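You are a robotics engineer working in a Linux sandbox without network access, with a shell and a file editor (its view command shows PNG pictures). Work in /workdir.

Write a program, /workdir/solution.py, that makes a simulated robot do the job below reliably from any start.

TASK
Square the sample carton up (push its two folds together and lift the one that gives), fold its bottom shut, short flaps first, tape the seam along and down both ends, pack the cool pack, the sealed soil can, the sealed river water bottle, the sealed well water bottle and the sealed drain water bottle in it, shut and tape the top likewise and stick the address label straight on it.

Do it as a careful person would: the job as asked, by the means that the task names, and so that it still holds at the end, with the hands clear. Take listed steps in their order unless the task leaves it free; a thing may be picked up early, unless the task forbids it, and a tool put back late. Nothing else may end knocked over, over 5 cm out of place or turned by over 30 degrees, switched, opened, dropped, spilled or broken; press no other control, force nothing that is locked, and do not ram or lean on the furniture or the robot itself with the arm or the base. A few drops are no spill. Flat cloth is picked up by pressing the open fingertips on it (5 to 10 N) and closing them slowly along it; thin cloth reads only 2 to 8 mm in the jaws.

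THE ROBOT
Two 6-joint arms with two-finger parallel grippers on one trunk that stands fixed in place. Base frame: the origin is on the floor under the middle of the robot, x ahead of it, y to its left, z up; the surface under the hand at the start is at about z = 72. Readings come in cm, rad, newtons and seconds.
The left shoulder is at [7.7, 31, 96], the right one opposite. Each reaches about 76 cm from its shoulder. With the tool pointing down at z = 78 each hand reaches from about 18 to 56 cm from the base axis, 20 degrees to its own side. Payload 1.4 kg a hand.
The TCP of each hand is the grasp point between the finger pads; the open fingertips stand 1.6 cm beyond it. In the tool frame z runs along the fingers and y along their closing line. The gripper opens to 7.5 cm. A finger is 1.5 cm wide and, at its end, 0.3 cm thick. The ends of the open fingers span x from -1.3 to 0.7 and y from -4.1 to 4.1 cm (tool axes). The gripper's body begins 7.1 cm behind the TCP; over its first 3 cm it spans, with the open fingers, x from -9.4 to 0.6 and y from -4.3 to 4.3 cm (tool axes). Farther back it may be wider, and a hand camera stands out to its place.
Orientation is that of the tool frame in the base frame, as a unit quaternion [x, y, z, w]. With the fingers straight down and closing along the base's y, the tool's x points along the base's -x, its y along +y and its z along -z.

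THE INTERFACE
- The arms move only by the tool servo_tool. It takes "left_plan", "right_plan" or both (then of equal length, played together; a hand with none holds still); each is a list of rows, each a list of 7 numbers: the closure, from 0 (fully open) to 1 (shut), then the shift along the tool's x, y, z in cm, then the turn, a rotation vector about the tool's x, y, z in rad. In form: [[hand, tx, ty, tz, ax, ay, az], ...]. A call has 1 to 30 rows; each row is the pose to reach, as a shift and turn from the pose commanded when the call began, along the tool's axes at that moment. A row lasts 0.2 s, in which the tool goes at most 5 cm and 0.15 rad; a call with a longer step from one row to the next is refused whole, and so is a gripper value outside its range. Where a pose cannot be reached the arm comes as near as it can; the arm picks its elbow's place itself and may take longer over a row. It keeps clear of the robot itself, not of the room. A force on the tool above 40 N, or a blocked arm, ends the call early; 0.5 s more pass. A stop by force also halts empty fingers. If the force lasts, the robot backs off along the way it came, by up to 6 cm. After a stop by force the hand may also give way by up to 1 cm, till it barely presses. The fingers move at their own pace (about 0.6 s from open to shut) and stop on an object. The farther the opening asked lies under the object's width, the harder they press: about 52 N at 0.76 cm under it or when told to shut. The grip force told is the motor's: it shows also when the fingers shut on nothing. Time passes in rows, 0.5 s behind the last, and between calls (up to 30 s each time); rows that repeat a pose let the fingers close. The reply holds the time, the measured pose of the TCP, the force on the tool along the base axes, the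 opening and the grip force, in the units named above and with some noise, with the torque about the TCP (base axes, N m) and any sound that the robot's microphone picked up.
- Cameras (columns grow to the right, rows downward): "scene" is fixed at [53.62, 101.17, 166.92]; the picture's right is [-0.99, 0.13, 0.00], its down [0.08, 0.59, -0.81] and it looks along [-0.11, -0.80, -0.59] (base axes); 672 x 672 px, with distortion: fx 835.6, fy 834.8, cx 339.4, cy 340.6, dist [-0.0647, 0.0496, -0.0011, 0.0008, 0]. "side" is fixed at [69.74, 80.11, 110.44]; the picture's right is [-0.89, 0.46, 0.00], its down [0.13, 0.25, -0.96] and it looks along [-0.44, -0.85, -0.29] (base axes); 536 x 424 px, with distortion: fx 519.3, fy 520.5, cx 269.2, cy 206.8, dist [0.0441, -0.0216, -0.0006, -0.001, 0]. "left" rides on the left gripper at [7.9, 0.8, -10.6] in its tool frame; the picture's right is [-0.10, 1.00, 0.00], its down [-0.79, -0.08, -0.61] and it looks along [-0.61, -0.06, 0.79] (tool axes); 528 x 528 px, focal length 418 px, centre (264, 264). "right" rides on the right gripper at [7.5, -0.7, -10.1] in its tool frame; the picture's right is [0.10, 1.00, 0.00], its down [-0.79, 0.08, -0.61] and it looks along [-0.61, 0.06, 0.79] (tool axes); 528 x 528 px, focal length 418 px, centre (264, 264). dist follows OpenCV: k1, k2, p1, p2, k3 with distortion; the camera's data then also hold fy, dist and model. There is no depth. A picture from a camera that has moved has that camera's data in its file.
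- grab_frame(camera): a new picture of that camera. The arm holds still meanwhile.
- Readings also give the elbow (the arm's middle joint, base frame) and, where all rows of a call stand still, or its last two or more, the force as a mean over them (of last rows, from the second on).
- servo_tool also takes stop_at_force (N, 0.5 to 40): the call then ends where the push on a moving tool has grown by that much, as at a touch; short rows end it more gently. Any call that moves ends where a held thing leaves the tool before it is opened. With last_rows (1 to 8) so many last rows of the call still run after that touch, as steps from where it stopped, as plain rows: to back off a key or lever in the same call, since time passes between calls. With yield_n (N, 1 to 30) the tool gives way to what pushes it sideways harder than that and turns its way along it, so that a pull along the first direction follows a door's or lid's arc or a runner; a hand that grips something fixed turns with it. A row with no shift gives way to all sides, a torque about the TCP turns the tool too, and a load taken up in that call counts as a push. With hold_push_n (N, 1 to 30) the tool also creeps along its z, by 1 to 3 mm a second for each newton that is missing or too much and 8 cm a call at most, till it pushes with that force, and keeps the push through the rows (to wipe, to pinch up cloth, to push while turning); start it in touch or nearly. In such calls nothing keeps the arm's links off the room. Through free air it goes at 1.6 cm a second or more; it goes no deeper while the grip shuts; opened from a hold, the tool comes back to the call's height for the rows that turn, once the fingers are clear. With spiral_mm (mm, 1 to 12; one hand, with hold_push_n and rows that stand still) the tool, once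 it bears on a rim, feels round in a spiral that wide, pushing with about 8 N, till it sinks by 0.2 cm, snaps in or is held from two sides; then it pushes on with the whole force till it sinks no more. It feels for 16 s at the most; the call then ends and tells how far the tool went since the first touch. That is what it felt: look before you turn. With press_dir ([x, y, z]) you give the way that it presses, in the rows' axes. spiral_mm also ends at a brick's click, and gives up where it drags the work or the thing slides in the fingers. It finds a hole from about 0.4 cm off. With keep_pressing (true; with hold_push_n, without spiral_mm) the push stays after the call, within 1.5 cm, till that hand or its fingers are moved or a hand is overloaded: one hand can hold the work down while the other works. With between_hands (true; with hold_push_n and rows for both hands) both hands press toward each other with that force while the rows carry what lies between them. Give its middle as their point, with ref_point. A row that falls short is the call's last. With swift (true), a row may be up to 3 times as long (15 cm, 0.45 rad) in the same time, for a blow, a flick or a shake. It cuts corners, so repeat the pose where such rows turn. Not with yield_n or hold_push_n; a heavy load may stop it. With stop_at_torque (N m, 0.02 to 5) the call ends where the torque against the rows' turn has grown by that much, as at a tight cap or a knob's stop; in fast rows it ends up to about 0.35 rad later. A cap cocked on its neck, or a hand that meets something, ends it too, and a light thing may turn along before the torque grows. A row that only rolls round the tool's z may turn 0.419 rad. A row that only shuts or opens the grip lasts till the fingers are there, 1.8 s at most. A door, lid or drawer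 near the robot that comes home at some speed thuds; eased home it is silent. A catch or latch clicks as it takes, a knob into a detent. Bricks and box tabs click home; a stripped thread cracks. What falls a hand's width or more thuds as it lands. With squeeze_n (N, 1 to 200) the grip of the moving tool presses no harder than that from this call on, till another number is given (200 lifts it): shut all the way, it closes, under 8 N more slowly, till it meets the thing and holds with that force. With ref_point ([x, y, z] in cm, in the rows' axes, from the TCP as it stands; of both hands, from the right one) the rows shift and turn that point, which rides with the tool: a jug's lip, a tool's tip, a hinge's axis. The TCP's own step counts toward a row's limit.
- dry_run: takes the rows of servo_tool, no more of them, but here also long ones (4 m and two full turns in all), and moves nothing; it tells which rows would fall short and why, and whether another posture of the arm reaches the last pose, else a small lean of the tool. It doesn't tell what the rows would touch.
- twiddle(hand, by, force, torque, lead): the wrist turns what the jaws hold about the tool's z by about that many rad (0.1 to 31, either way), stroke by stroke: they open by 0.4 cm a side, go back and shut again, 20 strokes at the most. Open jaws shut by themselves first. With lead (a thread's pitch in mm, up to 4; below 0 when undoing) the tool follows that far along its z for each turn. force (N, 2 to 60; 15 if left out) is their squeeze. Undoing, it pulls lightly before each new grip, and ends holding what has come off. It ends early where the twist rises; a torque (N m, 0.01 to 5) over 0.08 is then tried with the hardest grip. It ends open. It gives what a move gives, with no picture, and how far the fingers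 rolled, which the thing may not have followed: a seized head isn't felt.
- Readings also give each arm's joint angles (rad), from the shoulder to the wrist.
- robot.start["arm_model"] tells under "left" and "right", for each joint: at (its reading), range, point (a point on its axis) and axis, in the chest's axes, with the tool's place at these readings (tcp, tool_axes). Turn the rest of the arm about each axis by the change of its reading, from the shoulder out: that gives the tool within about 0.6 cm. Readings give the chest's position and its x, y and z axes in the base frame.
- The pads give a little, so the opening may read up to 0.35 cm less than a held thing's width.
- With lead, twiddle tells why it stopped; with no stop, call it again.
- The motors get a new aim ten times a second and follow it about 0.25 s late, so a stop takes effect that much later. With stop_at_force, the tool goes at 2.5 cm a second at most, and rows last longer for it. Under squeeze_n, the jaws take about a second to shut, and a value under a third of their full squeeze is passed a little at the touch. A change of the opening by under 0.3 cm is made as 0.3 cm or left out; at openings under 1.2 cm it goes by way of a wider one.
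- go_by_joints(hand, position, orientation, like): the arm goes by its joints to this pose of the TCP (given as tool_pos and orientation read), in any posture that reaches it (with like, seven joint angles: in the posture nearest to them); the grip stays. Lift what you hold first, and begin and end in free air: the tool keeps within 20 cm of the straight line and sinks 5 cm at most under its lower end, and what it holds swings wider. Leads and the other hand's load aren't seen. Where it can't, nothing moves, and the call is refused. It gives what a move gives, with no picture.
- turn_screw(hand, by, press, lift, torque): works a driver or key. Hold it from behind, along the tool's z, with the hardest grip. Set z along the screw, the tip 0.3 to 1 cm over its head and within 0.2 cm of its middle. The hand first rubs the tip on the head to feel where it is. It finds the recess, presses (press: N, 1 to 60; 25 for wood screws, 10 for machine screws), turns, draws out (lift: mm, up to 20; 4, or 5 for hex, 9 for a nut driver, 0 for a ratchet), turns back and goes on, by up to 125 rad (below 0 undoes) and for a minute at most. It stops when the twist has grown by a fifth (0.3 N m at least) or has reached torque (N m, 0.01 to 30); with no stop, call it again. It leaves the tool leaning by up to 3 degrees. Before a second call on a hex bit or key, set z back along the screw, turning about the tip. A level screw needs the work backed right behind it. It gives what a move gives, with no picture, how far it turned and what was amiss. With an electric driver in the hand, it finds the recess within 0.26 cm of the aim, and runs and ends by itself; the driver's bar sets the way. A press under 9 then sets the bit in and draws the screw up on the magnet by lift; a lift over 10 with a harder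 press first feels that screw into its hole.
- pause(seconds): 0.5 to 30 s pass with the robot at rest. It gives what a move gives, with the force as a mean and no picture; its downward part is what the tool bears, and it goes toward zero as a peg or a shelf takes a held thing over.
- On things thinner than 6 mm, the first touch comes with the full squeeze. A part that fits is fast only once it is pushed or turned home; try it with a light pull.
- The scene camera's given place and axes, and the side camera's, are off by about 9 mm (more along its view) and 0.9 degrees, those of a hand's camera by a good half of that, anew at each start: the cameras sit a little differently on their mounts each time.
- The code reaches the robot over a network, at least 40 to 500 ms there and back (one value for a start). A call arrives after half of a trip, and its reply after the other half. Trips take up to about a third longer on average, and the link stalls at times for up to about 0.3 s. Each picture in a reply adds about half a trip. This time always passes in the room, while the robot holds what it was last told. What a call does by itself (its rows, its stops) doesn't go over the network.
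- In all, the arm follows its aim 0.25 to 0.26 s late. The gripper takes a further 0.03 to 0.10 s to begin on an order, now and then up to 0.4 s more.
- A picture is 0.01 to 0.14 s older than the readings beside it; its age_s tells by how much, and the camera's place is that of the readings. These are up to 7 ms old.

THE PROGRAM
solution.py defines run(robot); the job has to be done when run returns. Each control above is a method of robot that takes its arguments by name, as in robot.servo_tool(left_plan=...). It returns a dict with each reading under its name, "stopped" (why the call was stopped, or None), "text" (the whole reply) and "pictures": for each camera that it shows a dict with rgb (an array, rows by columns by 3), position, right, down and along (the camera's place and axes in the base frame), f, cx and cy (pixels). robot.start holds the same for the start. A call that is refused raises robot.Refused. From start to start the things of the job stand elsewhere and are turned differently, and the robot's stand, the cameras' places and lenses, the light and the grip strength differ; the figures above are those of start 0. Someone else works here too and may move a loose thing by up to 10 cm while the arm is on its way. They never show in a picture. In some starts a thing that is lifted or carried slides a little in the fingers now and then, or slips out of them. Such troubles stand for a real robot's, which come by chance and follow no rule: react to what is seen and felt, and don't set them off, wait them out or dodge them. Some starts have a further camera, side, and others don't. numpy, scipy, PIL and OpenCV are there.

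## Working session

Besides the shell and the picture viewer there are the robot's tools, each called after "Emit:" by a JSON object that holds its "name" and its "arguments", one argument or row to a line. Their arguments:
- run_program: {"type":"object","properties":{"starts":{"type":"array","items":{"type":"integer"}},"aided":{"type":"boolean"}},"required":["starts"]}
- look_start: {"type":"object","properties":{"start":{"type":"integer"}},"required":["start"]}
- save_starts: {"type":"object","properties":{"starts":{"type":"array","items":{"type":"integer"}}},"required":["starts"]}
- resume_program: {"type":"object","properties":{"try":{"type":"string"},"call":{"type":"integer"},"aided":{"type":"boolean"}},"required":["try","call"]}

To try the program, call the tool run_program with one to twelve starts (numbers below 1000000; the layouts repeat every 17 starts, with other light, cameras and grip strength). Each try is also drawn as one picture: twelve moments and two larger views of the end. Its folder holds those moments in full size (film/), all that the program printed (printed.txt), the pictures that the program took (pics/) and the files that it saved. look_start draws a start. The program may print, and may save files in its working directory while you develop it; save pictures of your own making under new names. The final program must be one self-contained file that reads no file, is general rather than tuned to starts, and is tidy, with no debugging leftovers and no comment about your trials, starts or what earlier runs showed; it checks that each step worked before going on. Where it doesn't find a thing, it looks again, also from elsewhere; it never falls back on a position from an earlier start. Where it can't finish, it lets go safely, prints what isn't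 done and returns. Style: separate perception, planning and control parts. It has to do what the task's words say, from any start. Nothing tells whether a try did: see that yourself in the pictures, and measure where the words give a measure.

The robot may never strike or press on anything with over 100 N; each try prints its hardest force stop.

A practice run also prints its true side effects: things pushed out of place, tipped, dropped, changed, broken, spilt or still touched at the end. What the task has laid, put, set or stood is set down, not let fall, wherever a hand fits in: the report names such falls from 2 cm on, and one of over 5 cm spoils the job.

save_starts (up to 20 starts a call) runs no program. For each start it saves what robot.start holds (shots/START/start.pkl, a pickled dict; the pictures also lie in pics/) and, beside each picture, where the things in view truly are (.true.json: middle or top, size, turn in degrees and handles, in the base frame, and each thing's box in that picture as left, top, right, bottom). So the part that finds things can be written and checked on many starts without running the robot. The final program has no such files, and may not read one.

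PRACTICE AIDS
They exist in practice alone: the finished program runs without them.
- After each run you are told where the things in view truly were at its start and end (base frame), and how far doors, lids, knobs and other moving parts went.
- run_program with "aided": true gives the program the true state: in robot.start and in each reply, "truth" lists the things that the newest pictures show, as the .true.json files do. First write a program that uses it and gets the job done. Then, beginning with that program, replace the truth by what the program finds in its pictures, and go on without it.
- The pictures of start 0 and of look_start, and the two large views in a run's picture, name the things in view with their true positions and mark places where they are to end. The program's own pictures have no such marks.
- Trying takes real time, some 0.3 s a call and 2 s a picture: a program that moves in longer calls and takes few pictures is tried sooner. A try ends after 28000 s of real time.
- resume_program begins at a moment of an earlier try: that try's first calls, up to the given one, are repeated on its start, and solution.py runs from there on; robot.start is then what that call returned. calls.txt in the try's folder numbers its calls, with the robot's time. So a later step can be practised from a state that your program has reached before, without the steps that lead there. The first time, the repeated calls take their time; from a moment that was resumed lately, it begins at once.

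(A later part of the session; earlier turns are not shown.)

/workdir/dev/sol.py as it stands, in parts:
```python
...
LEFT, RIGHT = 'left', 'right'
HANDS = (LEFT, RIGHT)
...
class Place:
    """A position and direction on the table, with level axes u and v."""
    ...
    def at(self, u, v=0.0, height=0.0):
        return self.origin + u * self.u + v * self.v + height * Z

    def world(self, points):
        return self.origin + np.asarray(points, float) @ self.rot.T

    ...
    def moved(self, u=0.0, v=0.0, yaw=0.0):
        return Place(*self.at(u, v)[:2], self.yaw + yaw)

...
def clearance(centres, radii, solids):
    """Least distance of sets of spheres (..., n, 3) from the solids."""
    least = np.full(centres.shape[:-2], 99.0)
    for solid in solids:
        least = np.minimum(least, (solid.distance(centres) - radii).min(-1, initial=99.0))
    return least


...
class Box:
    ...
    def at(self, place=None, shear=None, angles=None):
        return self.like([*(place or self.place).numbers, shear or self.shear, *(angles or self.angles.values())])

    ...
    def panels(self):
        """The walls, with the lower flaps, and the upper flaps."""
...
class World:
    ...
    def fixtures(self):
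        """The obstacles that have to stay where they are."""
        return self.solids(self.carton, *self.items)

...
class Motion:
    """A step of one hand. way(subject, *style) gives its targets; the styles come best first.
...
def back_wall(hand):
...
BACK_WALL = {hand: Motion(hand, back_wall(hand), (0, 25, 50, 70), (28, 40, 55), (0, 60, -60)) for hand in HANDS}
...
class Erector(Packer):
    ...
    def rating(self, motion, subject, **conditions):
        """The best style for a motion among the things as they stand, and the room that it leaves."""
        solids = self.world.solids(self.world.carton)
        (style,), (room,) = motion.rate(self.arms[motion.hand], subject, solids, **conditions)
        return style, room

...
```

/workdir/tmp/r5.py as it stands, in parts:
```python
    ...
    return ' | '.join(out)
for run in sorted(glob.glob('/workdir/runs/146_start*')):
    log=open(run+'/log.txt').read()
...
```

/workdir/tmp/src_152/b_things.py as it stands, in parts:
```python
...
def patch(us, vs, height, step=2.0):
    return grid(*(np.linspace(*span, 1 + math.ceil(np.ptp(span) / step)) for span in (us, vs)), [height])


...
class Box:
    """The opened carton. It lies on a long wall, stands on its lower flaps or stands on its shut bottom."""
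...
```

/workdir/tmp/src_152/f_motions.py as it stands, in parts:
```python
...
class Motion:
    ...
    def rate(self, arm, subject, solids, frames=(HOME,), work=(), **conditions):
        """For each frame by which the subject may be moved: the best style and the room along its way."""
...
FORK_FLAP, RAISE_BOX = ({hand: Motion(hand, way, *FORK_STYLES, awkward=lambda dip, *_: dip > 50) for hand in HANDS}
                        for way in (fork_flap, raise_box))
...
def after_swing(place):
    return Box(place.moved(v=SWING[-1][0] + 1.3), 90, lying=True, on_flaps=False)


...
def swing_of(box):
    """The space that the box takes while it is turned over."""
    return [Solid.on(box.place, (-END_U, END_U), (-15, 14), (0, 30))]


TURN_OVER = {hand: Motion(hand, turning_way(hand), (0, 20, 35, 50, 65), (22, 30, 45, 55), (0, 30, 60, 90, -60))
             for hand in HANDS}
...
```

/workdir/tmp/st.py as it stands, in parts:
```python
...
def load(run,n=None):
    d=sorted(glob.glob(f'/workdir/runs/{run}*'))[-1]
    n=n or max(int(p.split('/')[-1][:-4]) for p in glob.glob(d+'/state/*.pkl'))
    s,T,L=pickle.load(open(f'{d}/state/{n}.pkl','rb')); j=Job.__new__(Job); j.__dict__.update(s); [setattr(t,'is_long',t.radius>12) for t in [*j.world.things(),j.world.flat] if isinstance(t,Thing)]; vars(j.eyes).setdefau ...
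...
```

```bash
cd /workdir; cat tmp/st.py; dev/show style rating BACK_WALL TURN_OVER RAISE_BOX SWING; cat src/g_layout.py
```

```text
import sys,pickle,glob,time; sys.path.insert(0,'/workdir/dev')
import sol
from sol import *
from plan import why
np.set_printoptions(precision=1,suppress=True,linewidth=220)
def load(run,n=None):
    d=sorted(glob.glob(f'/workdir/runs/{run}*'))[-1]
    n=n or max(int(p.split('/')[-1][:-4]) for p in glob.glob(d+'/state/*.pkl'))
    s,T,L=pickle.load(open(f'{d}/state/{n}.pkl','rb')); j=Job.__new__(Job); j.__dict__.update(s); [setattr(t,'is_long',t.radius>12) for t in [*j.world.things(),j.world.flat] if isinstance(t,Thing)]; vars(j.eyes).setdefault('greys',{k:np.array([.04,-.09,0]) for k in j.eyes.told_mounts}); return j,T
import json
def picture(j,path,posture=None):
    d=json.load(open(path[:-4]+'.json')); d['rgb']=cv2.imread(path)[...,::-1]; name=path[:-4].split('_')[-1]
    class R:
        Refused=Exception
        def grab_frame(s,camera): return {'pictures':{camera:d},'text':''}
    j.hands.robot=R(); return j.eyes.take(name)
import os
def frames(run):
    run=sorted(glob.glob('/workdir/runs/'+run+'*'))[-1]
    calls=[int(l.split()[0]) for l in open(run+'/calls.txt') if 'grab_frame' in l]
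    fs=[f for f in sorted(glob.glob(run+'/pics/*.png'),key=lambda f:int(os.path.basename(f).split('_')[0])) if '/000_' not in f]
    return dict(zip(calls[len(calls)-len(fs):],fs))
def proj(p,P):
    px=p.project(P); return px[0] if isinstance(px,tuple) else px
# l_erect.py
    def rating(self, motion, subject, **conditions):
        """The best style for a motion among the things as they stand, and the room that it leaves."""
        solids = self.world.solids(self.world.carton)
        (style,), (room,) = motion.rate(self.arms[motion.hand], subject, solids, **conditions)
        return style, room
# l_erect.py
    def style(self, motion, subject, **conditions):
        style, room = self.rating(motion, subject, **conditions)
        if room < -1:
            raise Setback('no room for the hand')
        return style
# ---- where to work

DRIFT = -1.5, 0.9                        # how far squaring up pushes the carton, along u and v
FOOTPRINT = patch((-12, 12), (-8.4, 8.4), 3.0, 2.6)
BERTH = 2.0                              # the further room that the moving carton gets from the items


def as_spheres(points, radius=0.0):
    return np.c_[points, np.full(len(points), radius)]


def room_for(spheres, solids):
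    return float(clearance(spheres[:, :3], spheres[:, 3], solids))


def in_the_way(world, zone):
    return [item for item in world.items if room_for(zone, item.solids()) < 1.1]


def all_but_flap(box, side):
    return [panel for index, panel in enumerate(box.panels()) if index != 2 * SIDES.index(side) + 1]


def box_steps(box):
    """The motions at a standing box, each with what it has to keep clear of."""
    steps = [(motion, {}) for motion in (SKI_ON, *ROLL_LONG.values(), *SHUT_LONG.values())]
    steps += [(TAPE_SEAM, {'held': HELD_GUN.spheres})]
    for hand in HANDS:
        steps += [(FOLD_SHORT[hand], {'work': all_but_flap(box, END[hand])}), (BACK_WALL[hand], {'work': box.panels()})]
    return steps


def plan_holding(world, arms, work):
    """Where both hands can hold the tube square, near the work place, and how much room they have there."""
    box, fixtures = Box(HOME, 90), world.fixtures()
    swings = grid((0, -8, -16, -24, -32), (0, -3))
    places = [work.moved(shift - HALF_LENGTH, yaw=swing).moved(HALF_LENGTH) for swing, shift in swings]
    feet = np.array([place.world(FOOTPRINT) for place in places])
    rooms = np.min([world.table.inset(feet).min(-1) + 1, clearance(feet, 0.0, fixtures)]
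                   + [motion.rate(arms[motion.hand], box, fixtures, places)[1]
                      for motion in (*HOLD_SQUARE.values(), FOLD_SHORT[LEFT])], 0)
    best = (np.minimum(rooms, 2.5) + swings @ [0.03, 0.08]).argmax()
    return places[best], rooms[best]


def room_to_pin(arms, box, solids, at_edge):
    """The room for the hand that pins the box while the other one tapes it."""
    (style,), (room,) = PIN_DOWN.rate(arms[LEFT], box, solids, other=taping_spheres(arms[RIGHT], box, at_edge))
    pressing = {LEFT: PIN_DOWN.way(box, *style)[1].pushing(-16 * Z), RIGHT: roller_at(box, at_edge, -END_U, 1, -3 * Z)}
    left, right = (arms[hand].spheres(arms[hand].pressing(pressing[hand])) for hand in HANDS)
    return min(room, separation(left, RADII, right, RADII) - 1)


def plan_taping(arms, box, solids):
    """The gun's lean at the left edge of the box as it stands, and the room that both arms then have."""
    arm, plans = arms[RIGHT], []
    for at_edge in edge_leans(box):
        ends = [roller_at(box, at_edge, *stop) for stop in ((-ROLLER_U, 1, -2 * Z), (-ROLLER_U, -2, 6 * X),
                                                            (-ROLLER_U - 3, -TAPE_DOWN, ZERO, CUT_LEAN))]
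        to_trunk = trunk_clearance(arm, np.array([arm.pressing(target) for target in ends]), HANDLE_WIDTH).min()
        plans.append((at_edge, min(to_trunk - 1.2, room_to_pin(arms, box, solids, at_edge))))
    return max(plans, key=lambda plan: min(plan[1], 0.8) + plan[0] / 100)


def plan_work(world, arms):
    """Places for folding and taping, best first, each with its merit and the spheres it needs free."""
    fixtures, floor = world.fixtures(), patch((-12.5, 12.5), (-12.5, 9), 3.0, 2.6)
    places = [Place(*numbers) for numbers in grid(np.arange(38, 55, 2), np.arange(-28, 1, 2), (-45, -52, -60))]
    places = [place for place in places if world.table.inset(place.world(floor)).min() > 0
              and clearance(place.world(floor), 0.0, fixtures) > 1.5]
    box, rooms = Box(HOME, 90), np.full(len(places), 3.0)
    turning = [(motion, {'work': swing_of(box)}) for motion in TURN_OVER.values()]
    for subject, steps in ((box.upright(), [(REACH_IN, {})] + box_steps(box.upright())),
                           (box, box_steps(box) + turning),
                           ((after_swing(HOME), box.upright()), [(RAISE_BOX[RIGHT], {})])):
        for motion, conditions in steps:
            taping = motion is TAPE_SEAM                            # the gun is then in the hand
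            solids = world.solids(world.carton, *world.items, *[world.gun] * taping)
            if places:
                ease_there = motion.rate(arms[motion.hand], subject, solids, places, **conditions)[1]
                rooms = np.minimum(rooms, ease_there + 1.0 * taping)
                places, rooms = list(itertools.compress(places, rooms > -1)), rooms[rooms > -1]
    for taped in (box, box.upright()):
        rooms = np.minimum(rooms, [room_to_pin(arms, taped.at(at), fixtures, edge_leans(taped)[0]) for at in places])
    plans = []
    for place, room in zip(places, rooms):
        near = [beside for other, beside in zip(places, rooms)
                if other.yaw == place.yaw and other.distance(place) < 2.5]
        holding, room_there = plan_holding(world, arms, place)
        room = min(room_there, 0.6 * room + 0.4 * np.mean((near + [-1] * 4)[:5]))   # the box is never quite in place
        zone = np.vstack([as_spheres(place.world(floor), BERTH), as_spheres(holding.world(FOOTPRINT), BERTH),
                          TURN_OVER[LEFT].sweep(box.at(place), (0, 22, 0)),
                          TURN_OVER[RIGHT].sweep(box.at(place), (50, 45, 30))])
        plans.append((min(room, 2) + 0.2 * room - 0.3 * len(in_the_way(world, zone)), place, zone))
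    return sorted(plans, key=lambda plan: -plan[0])


def plan_last_place(world, arms):
    """The nearest place for the finished box that leaves room to put the gun back."""
    box = world.carton
    shifts = grid(np.arange(-8, 9, 2), np.arange(-8, 17, 2), (0,))
    places, solids = [Place(*numbers) for numbers in box.place.numbers + shifts], world.solids(box)
    feet = np.array([place.world(FOOTPRINT) for place in places])
    rooms = np.min([clearance(feet, 0.0, world.gun.solids(world.gun_home)) - 1, clearance(feet, 0.0, solids) - 1,
                    world.table.inset(feet).min(-1)]
                   + [motion.rate(arms[motion.hand], box.at(HOME), solids, places)[1]
                      for motion in BACK_WALL.values()], 0)
    return places[(np.minimum(rooms, 2) - norm(shifts) / 12).argmax()]


def slide_path(world, goal):
    """Places for the flat carton on its way to a goal, or None."""
    start, outline = world.carton.place.moved(8), border((-19.6, 19.6), (-FLAT_SIDE, FLAT_SIDE), 0.6)
    end, best = goal.moved(8), (0.1, None)
    for early, bulge in itertools.product((1, 2, 0.5), (ZERO, 5 * start.v, -5 * start.v, -5 * start.u)):
        middles = [Place(*(start.toward(end, share).origin + 4 * share * (1 - share) * bulge)[:2],
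                         start.toward(end, share ** early).yaw) for share in np.linspace(0, 1, 9)]
        rooms = clearance(np.array([middle.world(outline) for middle in middles]), 0.0, world.fixtures() + TRUNK)
        room = min(1.5, (rooms + np.linspace(1, 0, 9) ** 4)[1:].min())
        if room > best[0] + 0.2 and world.table.inset(np.array([middle.origin for middle in middles])).min() > 5:
            best = room, [middle.moved(-8) for middle in middles]
    return best[1]


def plan_slide(world, arms, places, solids):
    """The ways of two fingertips, far apart, that press on the flat carton and lead it through these places."""
    spots = grid(np.arange(-9, 27, 7), (-10.5, 0, 10.5), [1.0])
    tips = np.stack([place.world(spots) for place in places], 1)
    styles = grid((0, 30, -30), (70, 55, 88, 104), (0, 60, -60))
    spot, rooms, rots, spheres = np.arange(len(spots)).repeat(3), {}, {}, {}
    for hand, arm in arms.items():
        head, dip, roll = styles.T[:, None, :, None]
        rot = aim(bearing(tips - arm.base)[:, None] + head, dip, roll)
        room = ease(arm, (tips[:, None] - rot @ TIP)[:, :, ::2], rot[:, :, ::2], 0, solids).min(-1)
        merit = np.minimum(room, 3) - np.linspace(0, 0.3, len(styles))
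        style = (merit.reshape(len(spots), 3, -1).argmax(-1) + np.arange(3) * len(styles) // 3).ravel()
        rots[hand], rooms[hand] = rot[spot, style], np.minimum(room[spot, style], world.table.inset(tips).min(1)[spot])
        spheres[hand] = arm.spheres(arm.solve(tips[spot] - rots[hand] @ TIP, rots[hand])[0][:, ::4])
    room, span = np.minimum(rooms[LEFT][:, None], rooms[RIGHT]), norm(spots[spot][:, None] - spots[spot])
    left, right = np.nonzero((room > 0.3) & (span > 12))
    apart = separation(spheres[LEFT][left], WIDE_RADII, spheres[RIGHT][right], WIDE_RADII).min(-1)
    room = np.minimum(room[left, right], apart - 2)
    if not np.any(room > 0.3):
        return None
    best = np.where(room > 0.3, np.minimum(room, 2.5) + np.minimum(span[left, right], 26) / 6, 0).argmax()
    return {hand: [Target.tip(tip, rot, 0) for tip, rot in zip(tips[spot[index]], rots[hand][index])]
            for hand, index in ((LEFT, left[best]), (RIGHT, right[best]))}


def tube_sweep(lying, standing):
    """Points of the tube on its way from lying to standing."""
    corners = lying.place.local(np.vstack(lying.pieces())) - FLAT_SIDE * Y
    corners = np.vstack([corners, (corners[:, None] + corners[::5]).reshape(-1, 3)[::7] / 2])
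    stages = [(lying, 0, 0), (lying, 24, 0)] + carry_stages(lying, standing)
    points = np.vstack([box.place.world(corners @ spin(0, math.radians(tilt)) + FLAT_SIDE * Y) + height * Z
                        for box, tilt, height in stages + [(stages[-1][0], 90, 0)]])
    return np.maximum(points, [-np.inf, -np.inf, TABLE_Z + 2])


def plan_raising(arms, lying, place, solids):
    """How to stand the lying tube up at a place: the room, the hand, its style and the standing tube."""
    best = (-np.inf,)
    for twist in (0, -15, 12, -30):
        standing = Box(place.moved(yaw=twist), lying.shear)
        room = min(3, clearance(tube_sweep(lying, standing), 0.0, solids + TRUNK) + 1,
                   *(Motion(hand, lambda box: [pinch_end(box, hand).opened(5).backed(off) for off in (0, PINCH_HOVER)])
                     .rate(arms[hand], standing, solids)[1][0] for hand in HANDS))
        for hand in HANDS:
            (style,), (ease_of_arm,) = RAISE_BOX[hand].rate(arms[hand], (lying, standing), solids)
            if min(room, ease_of_arm) > best[0] + 0.2:
                best = min(room, ease_of_arm), hand, style, standing
    return best


def raising_zone(lying, hand, style, standing, berth=BERTH):
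    return np.vstack([as_spheres(tube_sweep(lying, standing), berth), FORK_FLAP[hand].sweep(lying, style)])


def plan_squaring(world, arms, work, zone):
    """The place for squaring the carton up, with its merit and all spheres that have to be free."""
    fixtures, sheet = world.fixtures(), patch(FLAT_ENDS, (-FLAT_SIDE, FLAT_SIDE), 0.6, 3.0)
    tips = np.array([[FLAT_ENDS[0] - 3, 0, 0], [FLAT_ENDS[1] + 3, 0, 0], [0, FLAT_SIDE, 0]])
    for step in (1, 0.5):                                           # where places are scarce, they are sought closer
        places = [world.carton.place] + [Place(*numbers).moved(-8) for numbers in grid(
            np.arange(28, 54, 1.5 * step), np.arange(-32, 16, 2 * step), np.arange(-135, -44, 6 * step))]
        places = [place for place in places if world.table.inset(place.world(tips)).min() > 2
                  and world.table.inset(place.world(sheet)).min() > -6 and place.world(sheet)[:, 0].min() > 16.5
                  and clearance(place.world(sheet), 0.0, fixtures) > 0.8]
        if len(places) > 200:
            break
    if not places:
        return None
    ratings = [motion.rate(arms[motion.hand], HOME, fixtures, places) for motion in (STOP_FOLD, LIFT_FOLD)]
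    tube = Box(HOME.moved(*DRIFT), TUBE_SHEAR, True)
    forking = np.maximum(*(FORK_FLAP[hand].rate(arms[hand], tube, fixtures, places)[1] for hand in HANDS))
    rooms = np.min([ratings[0][1], ratings[1][1], forking], 0)

    def merit(place, room, spheres):
        return (min(room, 2) + 0.2 * min(room, 3) - 0.4 * len(in_the_way(world, spheres))
                - place.distance(work) / 60 + 0.4 * (place is world.carton.place))

    plans = []
    for index in np.flatnonzero(rooms > -0.6):
        place = places[index]
        spheres = np.vstack([zone, as_spheres(place.moved(*DRIFT).world(sheet), BERTH),
                             STOP_FOLD.sweep(place, ratings[0][0][index]),
                             LIFT_FOLD.sweep(place, ratings[1][0][index])])
        plans.append((merit(place, rooms[index], spheres), place, rooms[index], spheres))
    best, (holding, _) = None, plan_holding(world, arms, work)
    for bound, place, room, spheres in sorted(plans, key=lambda plan: -plan[0])[:40]:
        if best and best[0] >= bound:
            break
        lying = Box(place.moved(*DRIFT), TUBE_SHEAR, True)
        raising, hand, style, standing = plan_raising(arms, lying, holding, fixtures)
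        path = slide_path(world, place) if raising > -0.6 else None
        if path and plan_slide(world, arms, path[:5], fixtures) and plan_slide(world, arms, path[4:], fixtures):
            spheres = np.vstack([spheres, raising_zone(lying, hand, style, standing),
                                 *(as_spheres(stop.world(sheet), BERTH / 2) for stop in path[1:])])
            if not best or merit(place, min(room, raising), spheres) > best[0]:
                best = merit(place, min(room, raising), spheres), place, spheres
    return best


def plan_layout(world, arms):
    """Where to square up, where to work, and the spheres that the items have to be clear of."""
    tried, best = [], None
    for merit, work, zone in plan_work(world, arms):
        if len(tried) < (2 if best else 6) and all(work.distance(other) > 4 for other in tried):
            tried.append(work)
            squaring = plan_squaring(world, arms, work, zone)
            if squaring and (not best or merit + squaring[0] > best[0]):
                best = merit + squaring[0], squaring[1], work, squaring[2]
    if not best:
        raise Setback('no room to work in')
    return best[1:]


def plan_labelling(world, arms):
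    """The dip at the feeder and the hold on the label that leave the most room, there and at the box."""
    box, feeder = world.carton, world.feeder

    def way(_, dip, hold):
        return peel_label(feeder.place, dip, *hold) + label_way(box, *hold)

    motion = Motion(LEFT, way, (28, 20, 36), LABEL_HOLDS, awkward=lambda dip, hold: hold[0] != 0)
    (style,), (room,) = motion.rate(arms[LEFT], None, world.solids(box, feeder), work=box.solids() + feeder.solids())
    return style, room
```

```bash
cd /workdir; grep -n "BACK_WALL\b" src/*.py | head -20; grep -n "SWING\b" src/*.py; sed -n '/^class Motion/,/^# ----/p' src/e_planning.py | head -80; grep -n "def pivot" -A32 src/f_motions.py; grep -n "def back_wall" -B2 -A16 src/f_motions.py; grep -n "^BACK_WALL" -B12 -A4 src/f_motions.py; cat src/m_fold.py
```

```text
src/f_motions.py:196:BACK_WALL = {hand: Motion(hand, back_wall(hand), (0, 25, 50, 70), (28, 40, 55), (0, 60, -60)) for hand in HANDS}
src/g_layout.py:29:        steps += [(FOLD_SHORT[hand], {'work': all_but_flap(box, END[hand])}), (BACK_WALL[hand], {'work': box.panels()})]
src/g_layout.py:107:                      for motion in BACK_WALL.values()], 0)
src/m_fold.py:43:        way = self.way(BACK_WALL[hand], box, work=box.panels())
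src/o_turn.py:66:            styles = {hand: self.style(BACK_WALL[hand], box, work=box.panels()) for hand in HANDS}
src/o_turn.py:69:                return {hand: BACK_WALL[hand].way(at, *styles[hand])[index].pushing(drag - sign * squeeze * at.place.u)
src/f_motions.py:330:SWING = (-4.0, 11.85), (0.0, 17.7), (1.2, 12.35)                    # the fingertips' way, as (v, height)
src/f_motions.py:334:    return Box(place.moved(v=SWING[-1][0] + 1.3), 90, lying=True, on_flaps=False)
src/f_motions.py:345:                                for stop, off in zip(SWING, (3, 0, 0))]
src/o_turn.py:18:        start, top, end = SWING
337:def pivot(place, hand, v, height, head, dip, roll):
338-    sign = OUTWARD[hand]
339-    rot = place.aim(END[hand] + 180 - sign * head, dip, sign * roll)
340-    return Target.tip(place.at(sign * (END_U + 0.3), v, height), rot, 0)
341-
342-
343-def turning_way(hand):
344-    return lambda box, *style: [pivot(box.place, hand, *stop, *style).shifted(OUTWARD[hand] * off * box.place.u)
345-                                for stop, off in zip(SWING, (3, 0, 0))]
346-
347-
348-def swing_of(box):
349-    """The space that the box takes while it is turned over."""
350-    return [Solid.on(box.place, (-END_U, END_U), (-15, 14), (0, 30))]
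351-
352-
353-TURN_OVER = {hand: Motion(hand, turning_way(hand), (0, 20, 35, 50, 65), (22, 30, 45, 55), (0, 30, 60, 90, -60))
354-             for hand in HANDS}
355-
356-# Labelling. The left hand holds the label's free end between an upper and a lower finger.
357-
358-LABEL_FREE = 9.8                         # how far the label reaches beyond the fingertips
359-LABEL_V = 3.5                            # its place beside the seam
360-
361-
362-def on_label(along, point, dip, aside, skew, roll):
363-    """The hand at a point of the label's middle line; a hold is how far aside of it, how askew and how rolled."""
364-    return Target.tip(point + aside * along.v, turn(along.v, dip) @ along.aim(skew, 0, roll), 0)
365-
366-
367-def peel_label(feeder, dip, *hold):
368-    along = feeder.moved(yaw=90)
369-    grip = on_label(along, along.at(LABEL_LENGTH / 2 - LABEL_FREE, 0, LABEL_HEIGHT - 0.2), dip, *hold)
183-
184-
185:def back_wall(hand):
186-    def way(box, head, dip, roll):
187-        sign = OUTWARD[hand]
188-        rot = box.place.aim(END[hand] + 180 - sign * head, dip, roll)
189-        return [Target.tip(box.place.at(sign * (HALF_LENGTH + off), 0, box.top - 2.2 + up), rot, 0)
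190-                for off, up in ((4, 2), (0.5, 0))]
191-    return way
192-
193-
194-HOLD_SQUARE = {hand: Motion(hand, square_way(hand)) for hand in HANDS}
195-FOLD_SHORT = {hand: Motion(hand, short_flap_way(hand), (0, 20, 40, 55, 70), (0, 30, -30, 60, -60)) for hand in HANDS}
196-BACK_WALL = {hand: Motion(hand, back_wall(hand), (0, 25, 50, 70), (28, 40, 55), (0, 60, -60)) for hand in HANDS}
197-
198-SKI = np.array([-4.95, 0, -1.2])         # the middle of the fingers' slanted edge
199-
200-
201-def ski(box, head, lean):
184-
185-def back_wall(hand):
186-    def way(box, head, dip, roll):
187-        sign = OUTWARD[hand]
188-        rot = box.place.aim(END[hand] + 180 - sign * head, dip, roll)
189-        return [Target.tip(box.place.at(sign * (HALF_LENGTH + off), 0, box.top - 2.2 + up), rot, 0)
190-                for off, up in ((4, 2), (0.5, 0))]
191-    return way
192-
193-
194-HOLD_SQUARE = {hand: Motion(hand, square_way(hand)) for hand in HANDS}
195-FOLD_SHORT = {hand: Motion(hand, short_flap_way(hand), (0, 20, 40, 55, 70), (0, 30, -30, 60, -60)) for hand in HANDS}
196:BACK_WALL = {hand: Motion(hand, back_wall(hand), (0, 25, 50, 70), (28, 40, 55), (0, 60, -60)) for hand in HANDS}
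197-
198-SKI = np.array([-4.95, 0, -1.2])         # the middle of the fingers' slanted edge
199-
200-


def hold_force(box):
    """What keeps the flaps shut and the box in its place; a packed box helps with its weight."""
    return 16.0 if box.on_flaps else 12.5


def crease_force(bent):
    """About what the fingertips need to bend a short flap so far from its rest."""
    return min(4.5, 0.16 * bent)


class Folder(Erector):
    """Folding the upper flaps shut, the short ones first."""

    SET = 0.53                           # the share of a fold that a crease keeps
    HALF_SHUT, BEGUN = 44, 16            # from these angles on a short and a long flap count as folded
    wedged = False                       # a long flap has jammed against the short ones

    def bend(self, hand, steps, holder):
        """Push a flap through (target, way to push, expected force) steps while the other hand holds against it."""
        hands, extra, lift = self.hands, 0.0, 0.5
        for target, push, force in steps:
            upward = Z - push[2] * push                             # along the flap, lest the fingertips slide down it
            force = np.clip(force + extra, 0, 7.5) * push + np.clip(lift, 0, 2) * upward
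            hands.move(1.0, ramp=1.5, **{hand: target.pushing(force),
                                         OTHER[hand]: holder.pushing(force * [-0.8, -0.8, 0])})
            extra, lift = extra - hands.lag(hand) @ push, lift - hands.lag(hand) @ upward
            if norm(hands.lag(hand)) > 3.6:
                raise Setback('the fingers have slid off a short flap')

    def start_left_flap(self):
        """Begin the left short flap out of the pinch; leaning in, it keeps the tube square."""
        hands, box = self.hands, self.world.carton
        holder = pinch_end(box, RIGHT)
        self.bend(LEFT, [(*in_fork(box, angle), crease_force(angle)) for angle in (10, 22, 34, 46, 58, 70)], holder)
        hands.move(1.0, left=leave_fork(box), right=holder)
        box.angles[LEFT_END] = 70 * self.SET

    def back_up(self, hand):
        """Set the fingertips against an end wall."""
        box = self.world.carton
        way = self.way(BACK_WALL[hand], box, work=box.panels())
        self.travel(hand, way[0])
        self.hands.move(1.0, **{hand: way[1]})
        return way

    def fold_short(self, hand, holder):
        """Fold a short flap well beyond shut, so that it stays half shut."""
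        hands, box, side = self.hands, self.world.carton, END[hand]
        style = self.style(FOLD_SHORT[hand], box, work=all_but_flap(box, side))
        rest, deepest = box.angles[side], 118 if box.on_flaps else 103

        def at(angle):
            return on_short_flap(box, hand, angle, *style)

        self.travel(hand, at(rest - 22)[0].raised(8))
        hands.move(**{hand: at(rest - 22)[0]})
        angles = np.linspace(rest + 8, deepest, 2 + int((deepest - rest) / 13))
        self.bend(hand, [(*at(angle), crease_force(angle - rest)) for angle in angles], holder)
        away = [at(angle)[0] for angle in (85, 55)]
        hands.move(1.2, ramp=1.5, **{hand: away + [away[-1].raised(8)], OTHER[hand]: holder})
        box.angles[side] = deepest * self.SET

    def fold_backed(self, hand):
        way = self.back_up(OTHER[hand])
        self.fold_short(hand, way[1])
        self.hands.move(**{OTHER[hand]: way[0]})

    def fold_first_short(self):
        """Square the standing tube, fold its left flap and lead it by the right one to the work place."""
        self.hold_square()
        hands, box = self.hands, self.world.carton
        self.start_left_flap()
        self.fold_short(LEFT, pinch_end(box, RIGHT))
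        self.world.carton = box.at(self.work)
        holder = pinch_end(self.world.carton, RIGHT)
        hands.move(0.8, 3, rest=2, right=[pinch_end(box.at(box.place.toward(self.work, 0.5)), RIGHT), holder])
        hands.grip(RIGHT, 3)
        hands.move(right=holder.opened(3).raised(7))

    def fold_shorts(self):
        """Fold each short flap that still stands."""
        world = self.world
        if world.carton.on_flaps and max(world.carton.angles[side] for side in END.values()) < 22:
            self.fold_first_short()
            self.find_box(6, 8)
        for hand in HANDS * 2:
            if world.carton.angles[END[hand]] < self.HALF_SHUT:
                self.fold_backed(hand)
                self.find_box(4 if world.carton.on_flaps else 1, 10)
        if min(world.carton.angles[side] for side in END.values()) < self.HALF_SHUT:
            raise Setback('a short flap does not stay folded')

    def pinch_long(self, side):
        """Take a long flap by its left end. Returns the hand's target at any angle of that flap."""
        hands, box = self.hands, self.world.carton
        motion = ROLL_FIRST if box.on_flaps and side == FAR_SIDE else ROLL_LONG[side]
        (dip,), rest = self.style(motion, box, other=hands.spheres(RIGHT)), box.angles[side]
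        outside = on_long_flap(box, side, rest, dip, -3.5).opened(4.5)
        self.travel(LEFT, outside)
        hands.move(1.2, left=on_long_flap(box, side, rest, dip).opened(4.5))
        hands.grip(LEFT, 0)
        if hands.gap(LEFT) < 0.12:
            raise Setback('a long flap is not in the fingers')

        def at(angle, inward=2.5):
            hinge = np.cross(Z, heading(box.place.yaw + side))
            moment = np.interp(angle - rest, (0, 15, 30), (0.1, 0.33, 0.38)) * hinge
            return on_long_flap(box, side, angle, dip, inward).pushing(-4 * Z, -moment)
        return at

    def finish_long(self, side, at, start):
        """Roll a pinched long flap on from this angle, and let it go."""
        hands, box = self.hands, self.world.carton
        fold = long_folds(box)[side]
        angles, rest = np.linspace(start, fold, 5), fold * self.SET
        for stretch in np.array_split(angles, 4 if box.on_flaps else 1):
            hands.move(1.0, 4.5, rest=2, left=[at(angle) for angle in stretch])
            rise = hands.lag(LEFT)[2]
            if box.on_flaps and rise > 2.4:                         # the empty box is turning with the flap
                self.wedged, rest = True, max(0, rest - fold + stretch[-1] - math.degrees(rise / (2 * HALF_WIDTH)))
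                break
        hands.move(1.0, 5, ramp=1.5, left=at(rest).slack())
        hands.grip(LEFT, 2.6)
        hands.move(1.2, left=at(rest, -4).slack().opened(2.6))
        self.world.carton.angles[side] = rest
        if self.wedged:
            raise Setback('a long flap jams against the short ones')

    def trap_shorts(self, side):
        """Hold both short flaps down and trap them under a long flap."""
        hands, box = self.hands, self.world.carton
        above, down = self.way(SKI_ON, box, other=swept_by(self.arms[LEFT], self.way(ROLL_LONG[side], box)))
        self.park(LEFT)
        self.travel(RIGHT, above)
        hands.move(1.0, ramp=1.2, right=[down.raised(5), down.raised(2).pushing(-4 * Z, at=SKI)])
        hands.move(CREEP, rest=2, right=down.pushing(-7.5 * Z, at=SKI))
        force = np.clip(7.5 + 2.5 * hands.lag(RIGHT, SKI)[2], 4, 13)
        hands.move(right=down.pushing(-force * Z, at=SKI))
        box.angles[LEFT_END] = box.angles[RIGHT_END] = 88
        at = self.pinch_long(side)
        hands.move(1.0, 4.5, left=[at(angle) for angle in (15, 30, 48)])
        hands.move(1.2, right=[down.raised(4), above.raised(2)])
        self.finish_long(side, at, 52)

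    def fold_longs(self):
        """Fold both long flaps so far that they lean in over the short ones."""
        world, (first, second) = self.world, long_folds(self.world.carton)
        anew, self.wedged = self.wedged and world.carton.angles[second] < self.BEGUN, False
        if anew or world.carton.angles[first] < self.BEGUN:
            self.fold_shorts()
            self.trap_shorts(first)
            self.find_box(2, 10)                                    # the hand may have brushed the other flap back
        if world.carton.angles[second] < self.BEGUN:
            self.park(RIGHT)
            self.finish_long(second, self.pinch_long(second), 15)
        if min(self.find_box(2, 10).angles[side] for side in (first, second)) < self.BEGUN:
            raise Setback('a long flap does not stay folded')

    def shut_longs(self):
        """Press both long flaps down; then the left hand alone holds them, a finger on each."""
        hands, box, sides = self.hands, self.world.carton, {LEFT: FAR_SIDE, RIGHT: NEAR_SIDE}
        styles = {hand: self.style(SHUT_LONG[hand], box) for hand in HANDS}

        def on(hand, angle, force=0.0):
            target, push = over_long_flap(box, sides[hand], angle, *styles[hand])
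            return target.pushing(force * (push - OUTWARD[hand] * cos(angle) * box.place.u), at=finger(1, target.gap))

        rests = {hand: box.angles[side] for hand, side in sides.items()}
        stops = (0.08, 0.5), (0.38, 3), (0.65, 5.5), (0.84, 6.5), (1, 7)
        self.approach(**{hand: on(hand, max(18, rest - 25)).raised(5) for hand, rest in rests.items()})
        self.confirm_box(*HANDS)
        hands.move(**{hand: on(hand, max(18, rest - 25)) for hand, rest in rests.items()})
        hands.move(0.7 if min(rests.values()) < 70 else CREEP, **{
            hand: [on(hand, rest + share * (89 - rest), force) for share, force in stops]
            for hand, rest in rests.items()})
        if max(norm(hands.lag(hand)) for hand in HANDS) > 2.6:
            raise Setback('a long flap does not shut')
        hands.bear_down(LEFT, hold_force(box))
        hands.move(1.2, right=[on(RIGHT, 90), on(RIGHT, 90).backed(8)])
        box.angles = dict.fromkeys(SIDES, 90.0)
```

```bash
cd /workdir; cat > tmp/q1.py <<'EOF'
import sys; sys.path.insert(0,'/workdir/tmp')
from st import *
j,T=load('151_start142',660)
print('work',j.work.numbers,'box',j.world.carton.place.numbers, j.world.carton.angles)
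for yaw in (-28,-20,-10,-80,-90,-100):
  box=j.world.carton.at(Place(42.5,-15,yaw))
  j.world.carton=box
  print('yaw',yaw)
  for hand in HANDS:
    t=time.time()
    print('  ',hand,j.rating(BACK_WALL[hand],box,work=box.panels()), end=' ')
    wide=Motion(hand, back_wall(hand), (-25,0,25,50,70,85), (15,28,40,55,70), (0,30,-30,60,-60,90,-90))
    print(j.rating(wide,box,work=box.panels()), round(time.time()-t,2))
EOF
python3 tmp/q1.py; grep -n "class Motion" -A45 src/*.py | cut -d- -f3- | head -70; grep -n "Setback\|^The\|Not done" runs/152_start159*/printed.txt
```

```text
work [ 40. -20. -60.] box [ 40.1 -19.2 -59. ] {0: np.float64(88.08585011409994), 90: np.float64(25.825107128155445), 180: np.float64(87.05768909703907), 270: np.float64(28.545655723733255)}
yaw -28
   left ((0, 40, 60), np.float64(0.44649357074116125)) ((-25, 55, 60), np.float64(2.345389712604972)) 0.03
   right ((70, 40, 60), np.float64(1.4323143411847923)) ((85, 70, 60), np.float64(2.105569338147447)) 0.02
yaw -20
   left ((0, 40, 60), np.float64(-0.5980219797371711)) ((-25, 55, 60), np.float64(1.9195921940849652)) 0.03
   right ((70, 55, 60), np.float64(-4.719956867275016)) ((85, 70, 30), np.float64(0.04563297913777831)) 0.02
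yaw -10
   left ((0, 40, 60), np.float64(-1.2754700438925597)) ((-25, 55, 60), np.float64(1.210786164983563)) 0.03
   right ((70, 55, 60), np.float64(-10.42843688440449)) ((85, 70, 30), np.float64(-3.7722247957997155)) 0.02
yaw -80
   left ((0, 28, 0), np.float64(4.197642306021644)) ((-25, 15, 30), np.float64(3.144156953118042)) 0.03
   right ((25, 28, 0), np.float64(3.548527054132384)) ((0, 55, 90), np.float64(3.0266159175490897)) 0.03
yaw -90
   left ((0, 28, 0), np.float64(4.197642306021642)) ((-25, 28, 0), np.float64(3.5706350946527534)) 0.03
   right ((25, 28, 60), np.float64(4.084648843426191)) ((0, 55, 90), np.float64(3.1918333346036416)) 0.03
yaw -100
   left ((0, 28, 0), np.float64(4.1976423060216455)) ((0, 15, 30), np.float64(3.1441569531180136)) 0.03
   right ((0, 40, 0), np.float64(3.109269774182442)) ((0, 28, 30), np.float64(3.1910176596477915)) 0.03
src/f_motions.py:7:class Motion:
    """A step of one hand. way(subject, *style) gives its targets; the styles come best first.

    An awkward style counts as having less room, so it is used only where no other will do.
    """

    def __init__(self, hand, way, *choices, awkward=lambda *style: False):
        self.hand, self.way, self.styles = hand, way, list(itertools.product(*choices))
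        self.awkward = np.array([awkward(*style) for style in self.styles])

    def rate(self, arm, subject, solids, frames=(HOME,), work=(), **conditions):
        """For each frame by which the subject may be moved: the best style and the room along its way."""
        ways = [self.way(subject, *style) for style in self.styles]
        pos, rot, gap = (np.array([[getattr(target, part) for target in way] for way in ways])
                         for part in ('pos', 'rot', 'gap'))
        rooms = np.full((len(frames), len(ways)), 1.5 + room_at_work(pos, rot, gap, work).min(-1) if work else 9.0)
        fit = rooms[0] > min(1.5, rooms.max() - 0.5) if work else rooms[0] > 0
        origins = np.array([frame.origin for frame in frames])[:, None, None]
        axes = np.array([frame.rot for frame in frames])[:, None, None]
        for batch in np.array_split(np.arange(len(frames)), min(len(frames), 1 + len(frames) * pos.size // 30000)):
            poses = origins[batch] + apply(axes[batch], pos[fit] - HOME.origin), axes[batch] @ rot[fit]
            cells = np.ix_(batch, fit)
            rooms[cells] = np.minimum(rooms[cells], ease(arm, *poses, gap[fit], solids, **conditions).min(-1))
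        rooms = np.where(self.awkward, np.minimum(rooms, np.clip(0.4 * rooms, 0, 1)), rooms)
        best = (np.minimum(rooms, 3) - 0.3 * np.linspace(0, 1, len(ways)) - 99 * ~fit).argmax(-1)
        return [self.styles[index] for index in best], rooms[np.arange(len(frames)), best]

    def sweep(self, subject, style):
        """The spheres of the hand along its way."""
        centres = np.vstack([hand_spheres(target.pos, target.rot, target.gap) for target in self.way(subject, *style)])
        return np.c_[centres, np.resize(HAND[:, 3], len(centres))]


def swept_by(arm, way, held=NO_SPHERES):
    """Centres and radii of the spheres that cover an arm and its load along a way."""
    pos, rot, gap = (np.array([getattr(target, part) for target in way]) for part in ('pos', 'rot', 'gap'))
    load = pos[:, None] + held[:, :3] @ np.swapaxes(rot, -1, -2)
    centres = np.concatenate([arm.spheres(arm.solve(pos, rot)[0], gap), load], 1)
    return centres.reshape(-1, 3), np.tile(np.r_[WIDE_RADII, held[:, 3]], len(way))


def finger(side, gap):
    """The end of one open finger, in the tool frame."""
    return TIP + side * gap / 2 * Y


4:Setback while trying to tape the top: a long flap does not shut
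5:Setback while trying to tape the top: no room for the hand
6:Setback while trying to tape the top: stopped in row 22 (right hand): the arm was blocked; the commanded pose is now the measured one
7:Setback while trying to tape the top: no room for the hand
8:Setback while trying to tape the top: stopped in row 22 (right hand): the arm was blocked; the commanded pose is now the measured one
9:Setback while trying to tape the top: no room for the hand
10:Not done: tape the top; take the label; stick the label on; put the tape gun back
```

```bash
cd /workdir; cat > tmp/q2.py <<'EOF'
import sys; sys.path.insert(0,'/workdir/tmp')
from st import *
for d in sorted(glob.glob('/workdir/runs/151_start*')+glob.glob('/workdir/runs/146_start*')):
    run=os.path.basename(d)
    try: j,T=load(run)
    except Exception as e: print(run,e); continue
    if getattr(j,'work',None) is None: continue
    n=int(run.split('start')[1].split('_')[0])
    w=j.work
    fx=j.world.fixtures()
    box=Box(w,90)
    out=[]
    for sh in (0,-1.5,-3,-4.5):
        pts=w.moved(v=sh).world(patch((-11,11),(8,14),7.5,1.0))
        low=w.moved(v=sh).world(patch((-11,11),(8,12),2,1.0))
        j.world.carton=box
        lying=after_swing(w.moved(v=sh))
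        b2=box.at(w.moved(v=sh))
        r=[TURN_OVER[h].rate(j.arms[h],b2,fx,work=swing_of(b2))[1][0] for h in HANDS]
        rr=RAISE_BOX[RIGHT].rate(j.arms[RIGHT],(lying,Box(w.moved(v=1.5),90,on_flaps=False)),fx)[1][0]
        out.append('%4.1f %4.1f|%4.1f %4.1f %4.1f'%(min(20,clearance(pts,0.0,fx)),min(20,clearance(low,0.0,fx)),*r,rr))
    print(run[:12],'L%-2d'%(n%17),w.numbers,'  '.join(out))
EOF
python3 tmp/q2.py; sed -n 322,336p src/f_motions.py; grep -n "class Feeder" -A22 src/b_things.py
```

```text
146_start119 L0  [ 40. -16. -60.]  2.9  4.9| 4.1  3.1  3.1   4.4  6.4| 4.0  3.1  4.4   5.9  7.9| 4.0  2.5  3.4   7.4  9.4| 3.1  1.9  4.4
146_start120 L1  [ 40. -12. -60.]  0.0  0.1| 4.2  2.3  3.5   0.0  1.6| 4.2  2.4  4.8   1.1  3.1| 4.2  2.1  4.0   2.6  4.6| 3.1  2.5  3.3
146_start121 L2  [ 40. -16. -60.]  9.7 11.7| 4.2  3.1  3.0  11.2 13.2| 4.1  3.1  4.2  12.7 14.7| 4.0  3.1  3.5  14.2 16.2| 2.8  3.1  4.6
146_start122 L3  [ 38. -16. -60.]  0.0 -0.2| 3.7  2.1  3.5   0.0  1.2| 3.5  2.2  3.0   0.8  2.7| 2.7  2.1  4.3   2.2  4.2| 2.3  2.5  3.9
146_start124 L5  [ 38. -14. -60.]  4.5  6.5| 4.2  2.7  3.2   6.0  8.0| 3.3  2.1  4.5   7.5  9.5| 2.7  2.4  3.9   9.0 11.0| 2.4  2.8  3.4
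146_start126 L7  [ 38. -10. -60.]  6.8  6.6| 4.2  4.8  4.1   5.9  5.6| 3.3  4.8  3.2   5.1  4.8| 2.7  3.0  2.4   4.4  4.0| 2.3  3.3  1.7
146_start127 L8  [ 40. -16. -60.]  2.7  4.7| 3.0  3.1  3.3   4.2  6.2| 4.2  2.0  4.6   5.7  7.7| 4.2  1.8  3.7   7.2  9.2| 3.6  1.8  4.8
146_start128 L9  [ 42. -16. -60.]  6.8  6.5| 3.6  3.2  4.5   5.7  5.4| 3.1  3.1  3.8   4.8  4.5| 4.2  3.1  3.3   4.0  3.6| 4.2  3.1  4.6
146_start129 L10 [ 40. -10. -52.]  2.6  4.4| 4.2  1.8  3.9   4.0  5.9| 3.6  1.8  3.2   5.4  7.3| 2.7  0.9  4.5   6.8  8.7| 2.7  1.2  3.9
146_start131 L12 [ 40.  -8. -52.]  6.2  8.2| 3.1  1.9  4.1   7.7  9.7| 2.9  1.8  3.3   9.2 11.2| 2.7  1.8  4.5  10.7 12.7| 2.7  1.8  3.8
146_start133 L14 [ 42. -14. -60.]  2.4  4.4| 3.4  2.8  3.6   3.9  5.9| 4.2  3.1  4.8   5.4  7.4| 4.2  3.1  4.1   6.9  8.9| 4.2  3.1  3.5
146_start135 L16 [ 38. -20. -60.]  0.0  0.4| 4.2  3.1  3.4   0.0  1.8| 4.1  3.1  4.3   1.3  3.3| 2.9  3.1  3.2   2.8  4.8| 2.7  3.0  2.2
151_start137 L1  [ 40. -12. -60.]  0.0  0.2| 4.2  2.3  3.4   0.0  1.7| 4.2  2.0  4.7   1.2  3.2| 4.2  2.0  3.9   2.7  4.7| 3.1  1.9  3.2
151_start139 L3  [ 38. -16. -60.]  0.0 -0.1| 3.7  1.8  3.3   0.0  1.4| 3.3  1.8  4.7   0.9  2.8| 2.7  1.9  4.1   2.3  4.3| 2.2  2.2  3.7
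151_start140 L4  [ 40. -16. -60.] 11.3 13.3| 4.2  3.1  3.0  12.8 14.8| 4.2  2.2  4.3  14.3 16.3| 4.2  1.8  3.7  15.8 17.8| 3.1  1.8  4.8
151_start142 L6  [ 40. -20. -60.] 12.2 10.1| 4.2  2.3  3.8  12.2 10.0| 4.2  2.4  4.5  12.2 10.0| 3.7  2.6  3.4  12.2 10.0| 2.7  2.7  4.6
151_start144 L8  [ 40. -16. -60.]  2.6  4.6| 3.1  3.1  3.2   4.1  6.1| 4.2  2.2  4.4   5.6  7.6| 4.2  1.8  3.7   7.1  9.1| 3.7  1.8  4.8
151_start148 L12 [ 40. -10. -52.]  6.9  8.9| 4.1  1.8  4.7   8.4 10.4| 3.9  1.8  4.0   9.9 11.9| 2.8  1.5  3.4  11.4 13.2| 2.7  1.4  4.6
151_start150 L14 [ 42. -14. -60.]  2.4  4.4| 3.3  2.7  3.6   3.9  5.9| 3.0  2.9  4.8   5.4  7.4| 4.2  3.1  4.1   6.9  8.9| 4.2  3.1  3.5
151_start151 L15 [ 42. -16. -60.]  9.3  8.3| 3.6  3.1  4.6  10.4  9.6| 4.2  3.1  4.0  11.5 10.9| 4.2  3.1  3.5  12.5 12.2| 4.2  3.1  4.0
151_start152 L16 [ 38. -20. -60.]  0.0  0.5| 4.2  3.1  3.5   0.0  2.0| 3.8  3.1  4.4   1.5  3.5| 2.7  3.1  3.3   3.0  5.0| 2.7  3.1  2.2
151_start153 L0  [ 40. -16. -60.]  2.7  4.7| 4.2  3.1  3.3   4.2  6.2| 4.2  3.1  4.5   5.7  7.7| 4.2  2.6  3.6   7.2  9.2| 3.2  1.9  4.7
151_start154 L1  [ 40. -12. -60.]  0.0 -0.1| 4.2  2.4  3.6   0.0  1.4| 4.2  2.8  4.9   0.9  2.9| 4.2  2.5  4.1   2.4  4.4| 3.1  2.9  3.4
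151_start155 L2  [ 40. -16. -60.]  9.7 11.7| 4.2  3.1  4.8  11.2 13.2| 4.2  3.1  4.2  12.7 14.7| 4.0  3.1  3.3  14.2 16.2| 2.8  3.1  4.5


TAPE_SEAM = Motion(RIGHT, lambda box: seam_way(box, edge_leans(box)[0]))
PIN_DOWN = Motion(LEFT, pin_down, (-4.5, -6, -7.5), (-50, -35, -20), (35, 26), (-40, 0, -80))

# Turning over. The box is taken between a fingertip on each end wall, beside its centre of mass, and swings onto
# its far wall. From there it is raised by a flap.

SWING = (-4.0, 11.85), (0.0, 17.7), (1.2, 12.35)                    # the fingertips' way, as (v, height)


def after_swing(place):
    return Box(place.moved(v=SWING[-1][0] + 1.3), 90, lying=True, on_flaps=False)
```

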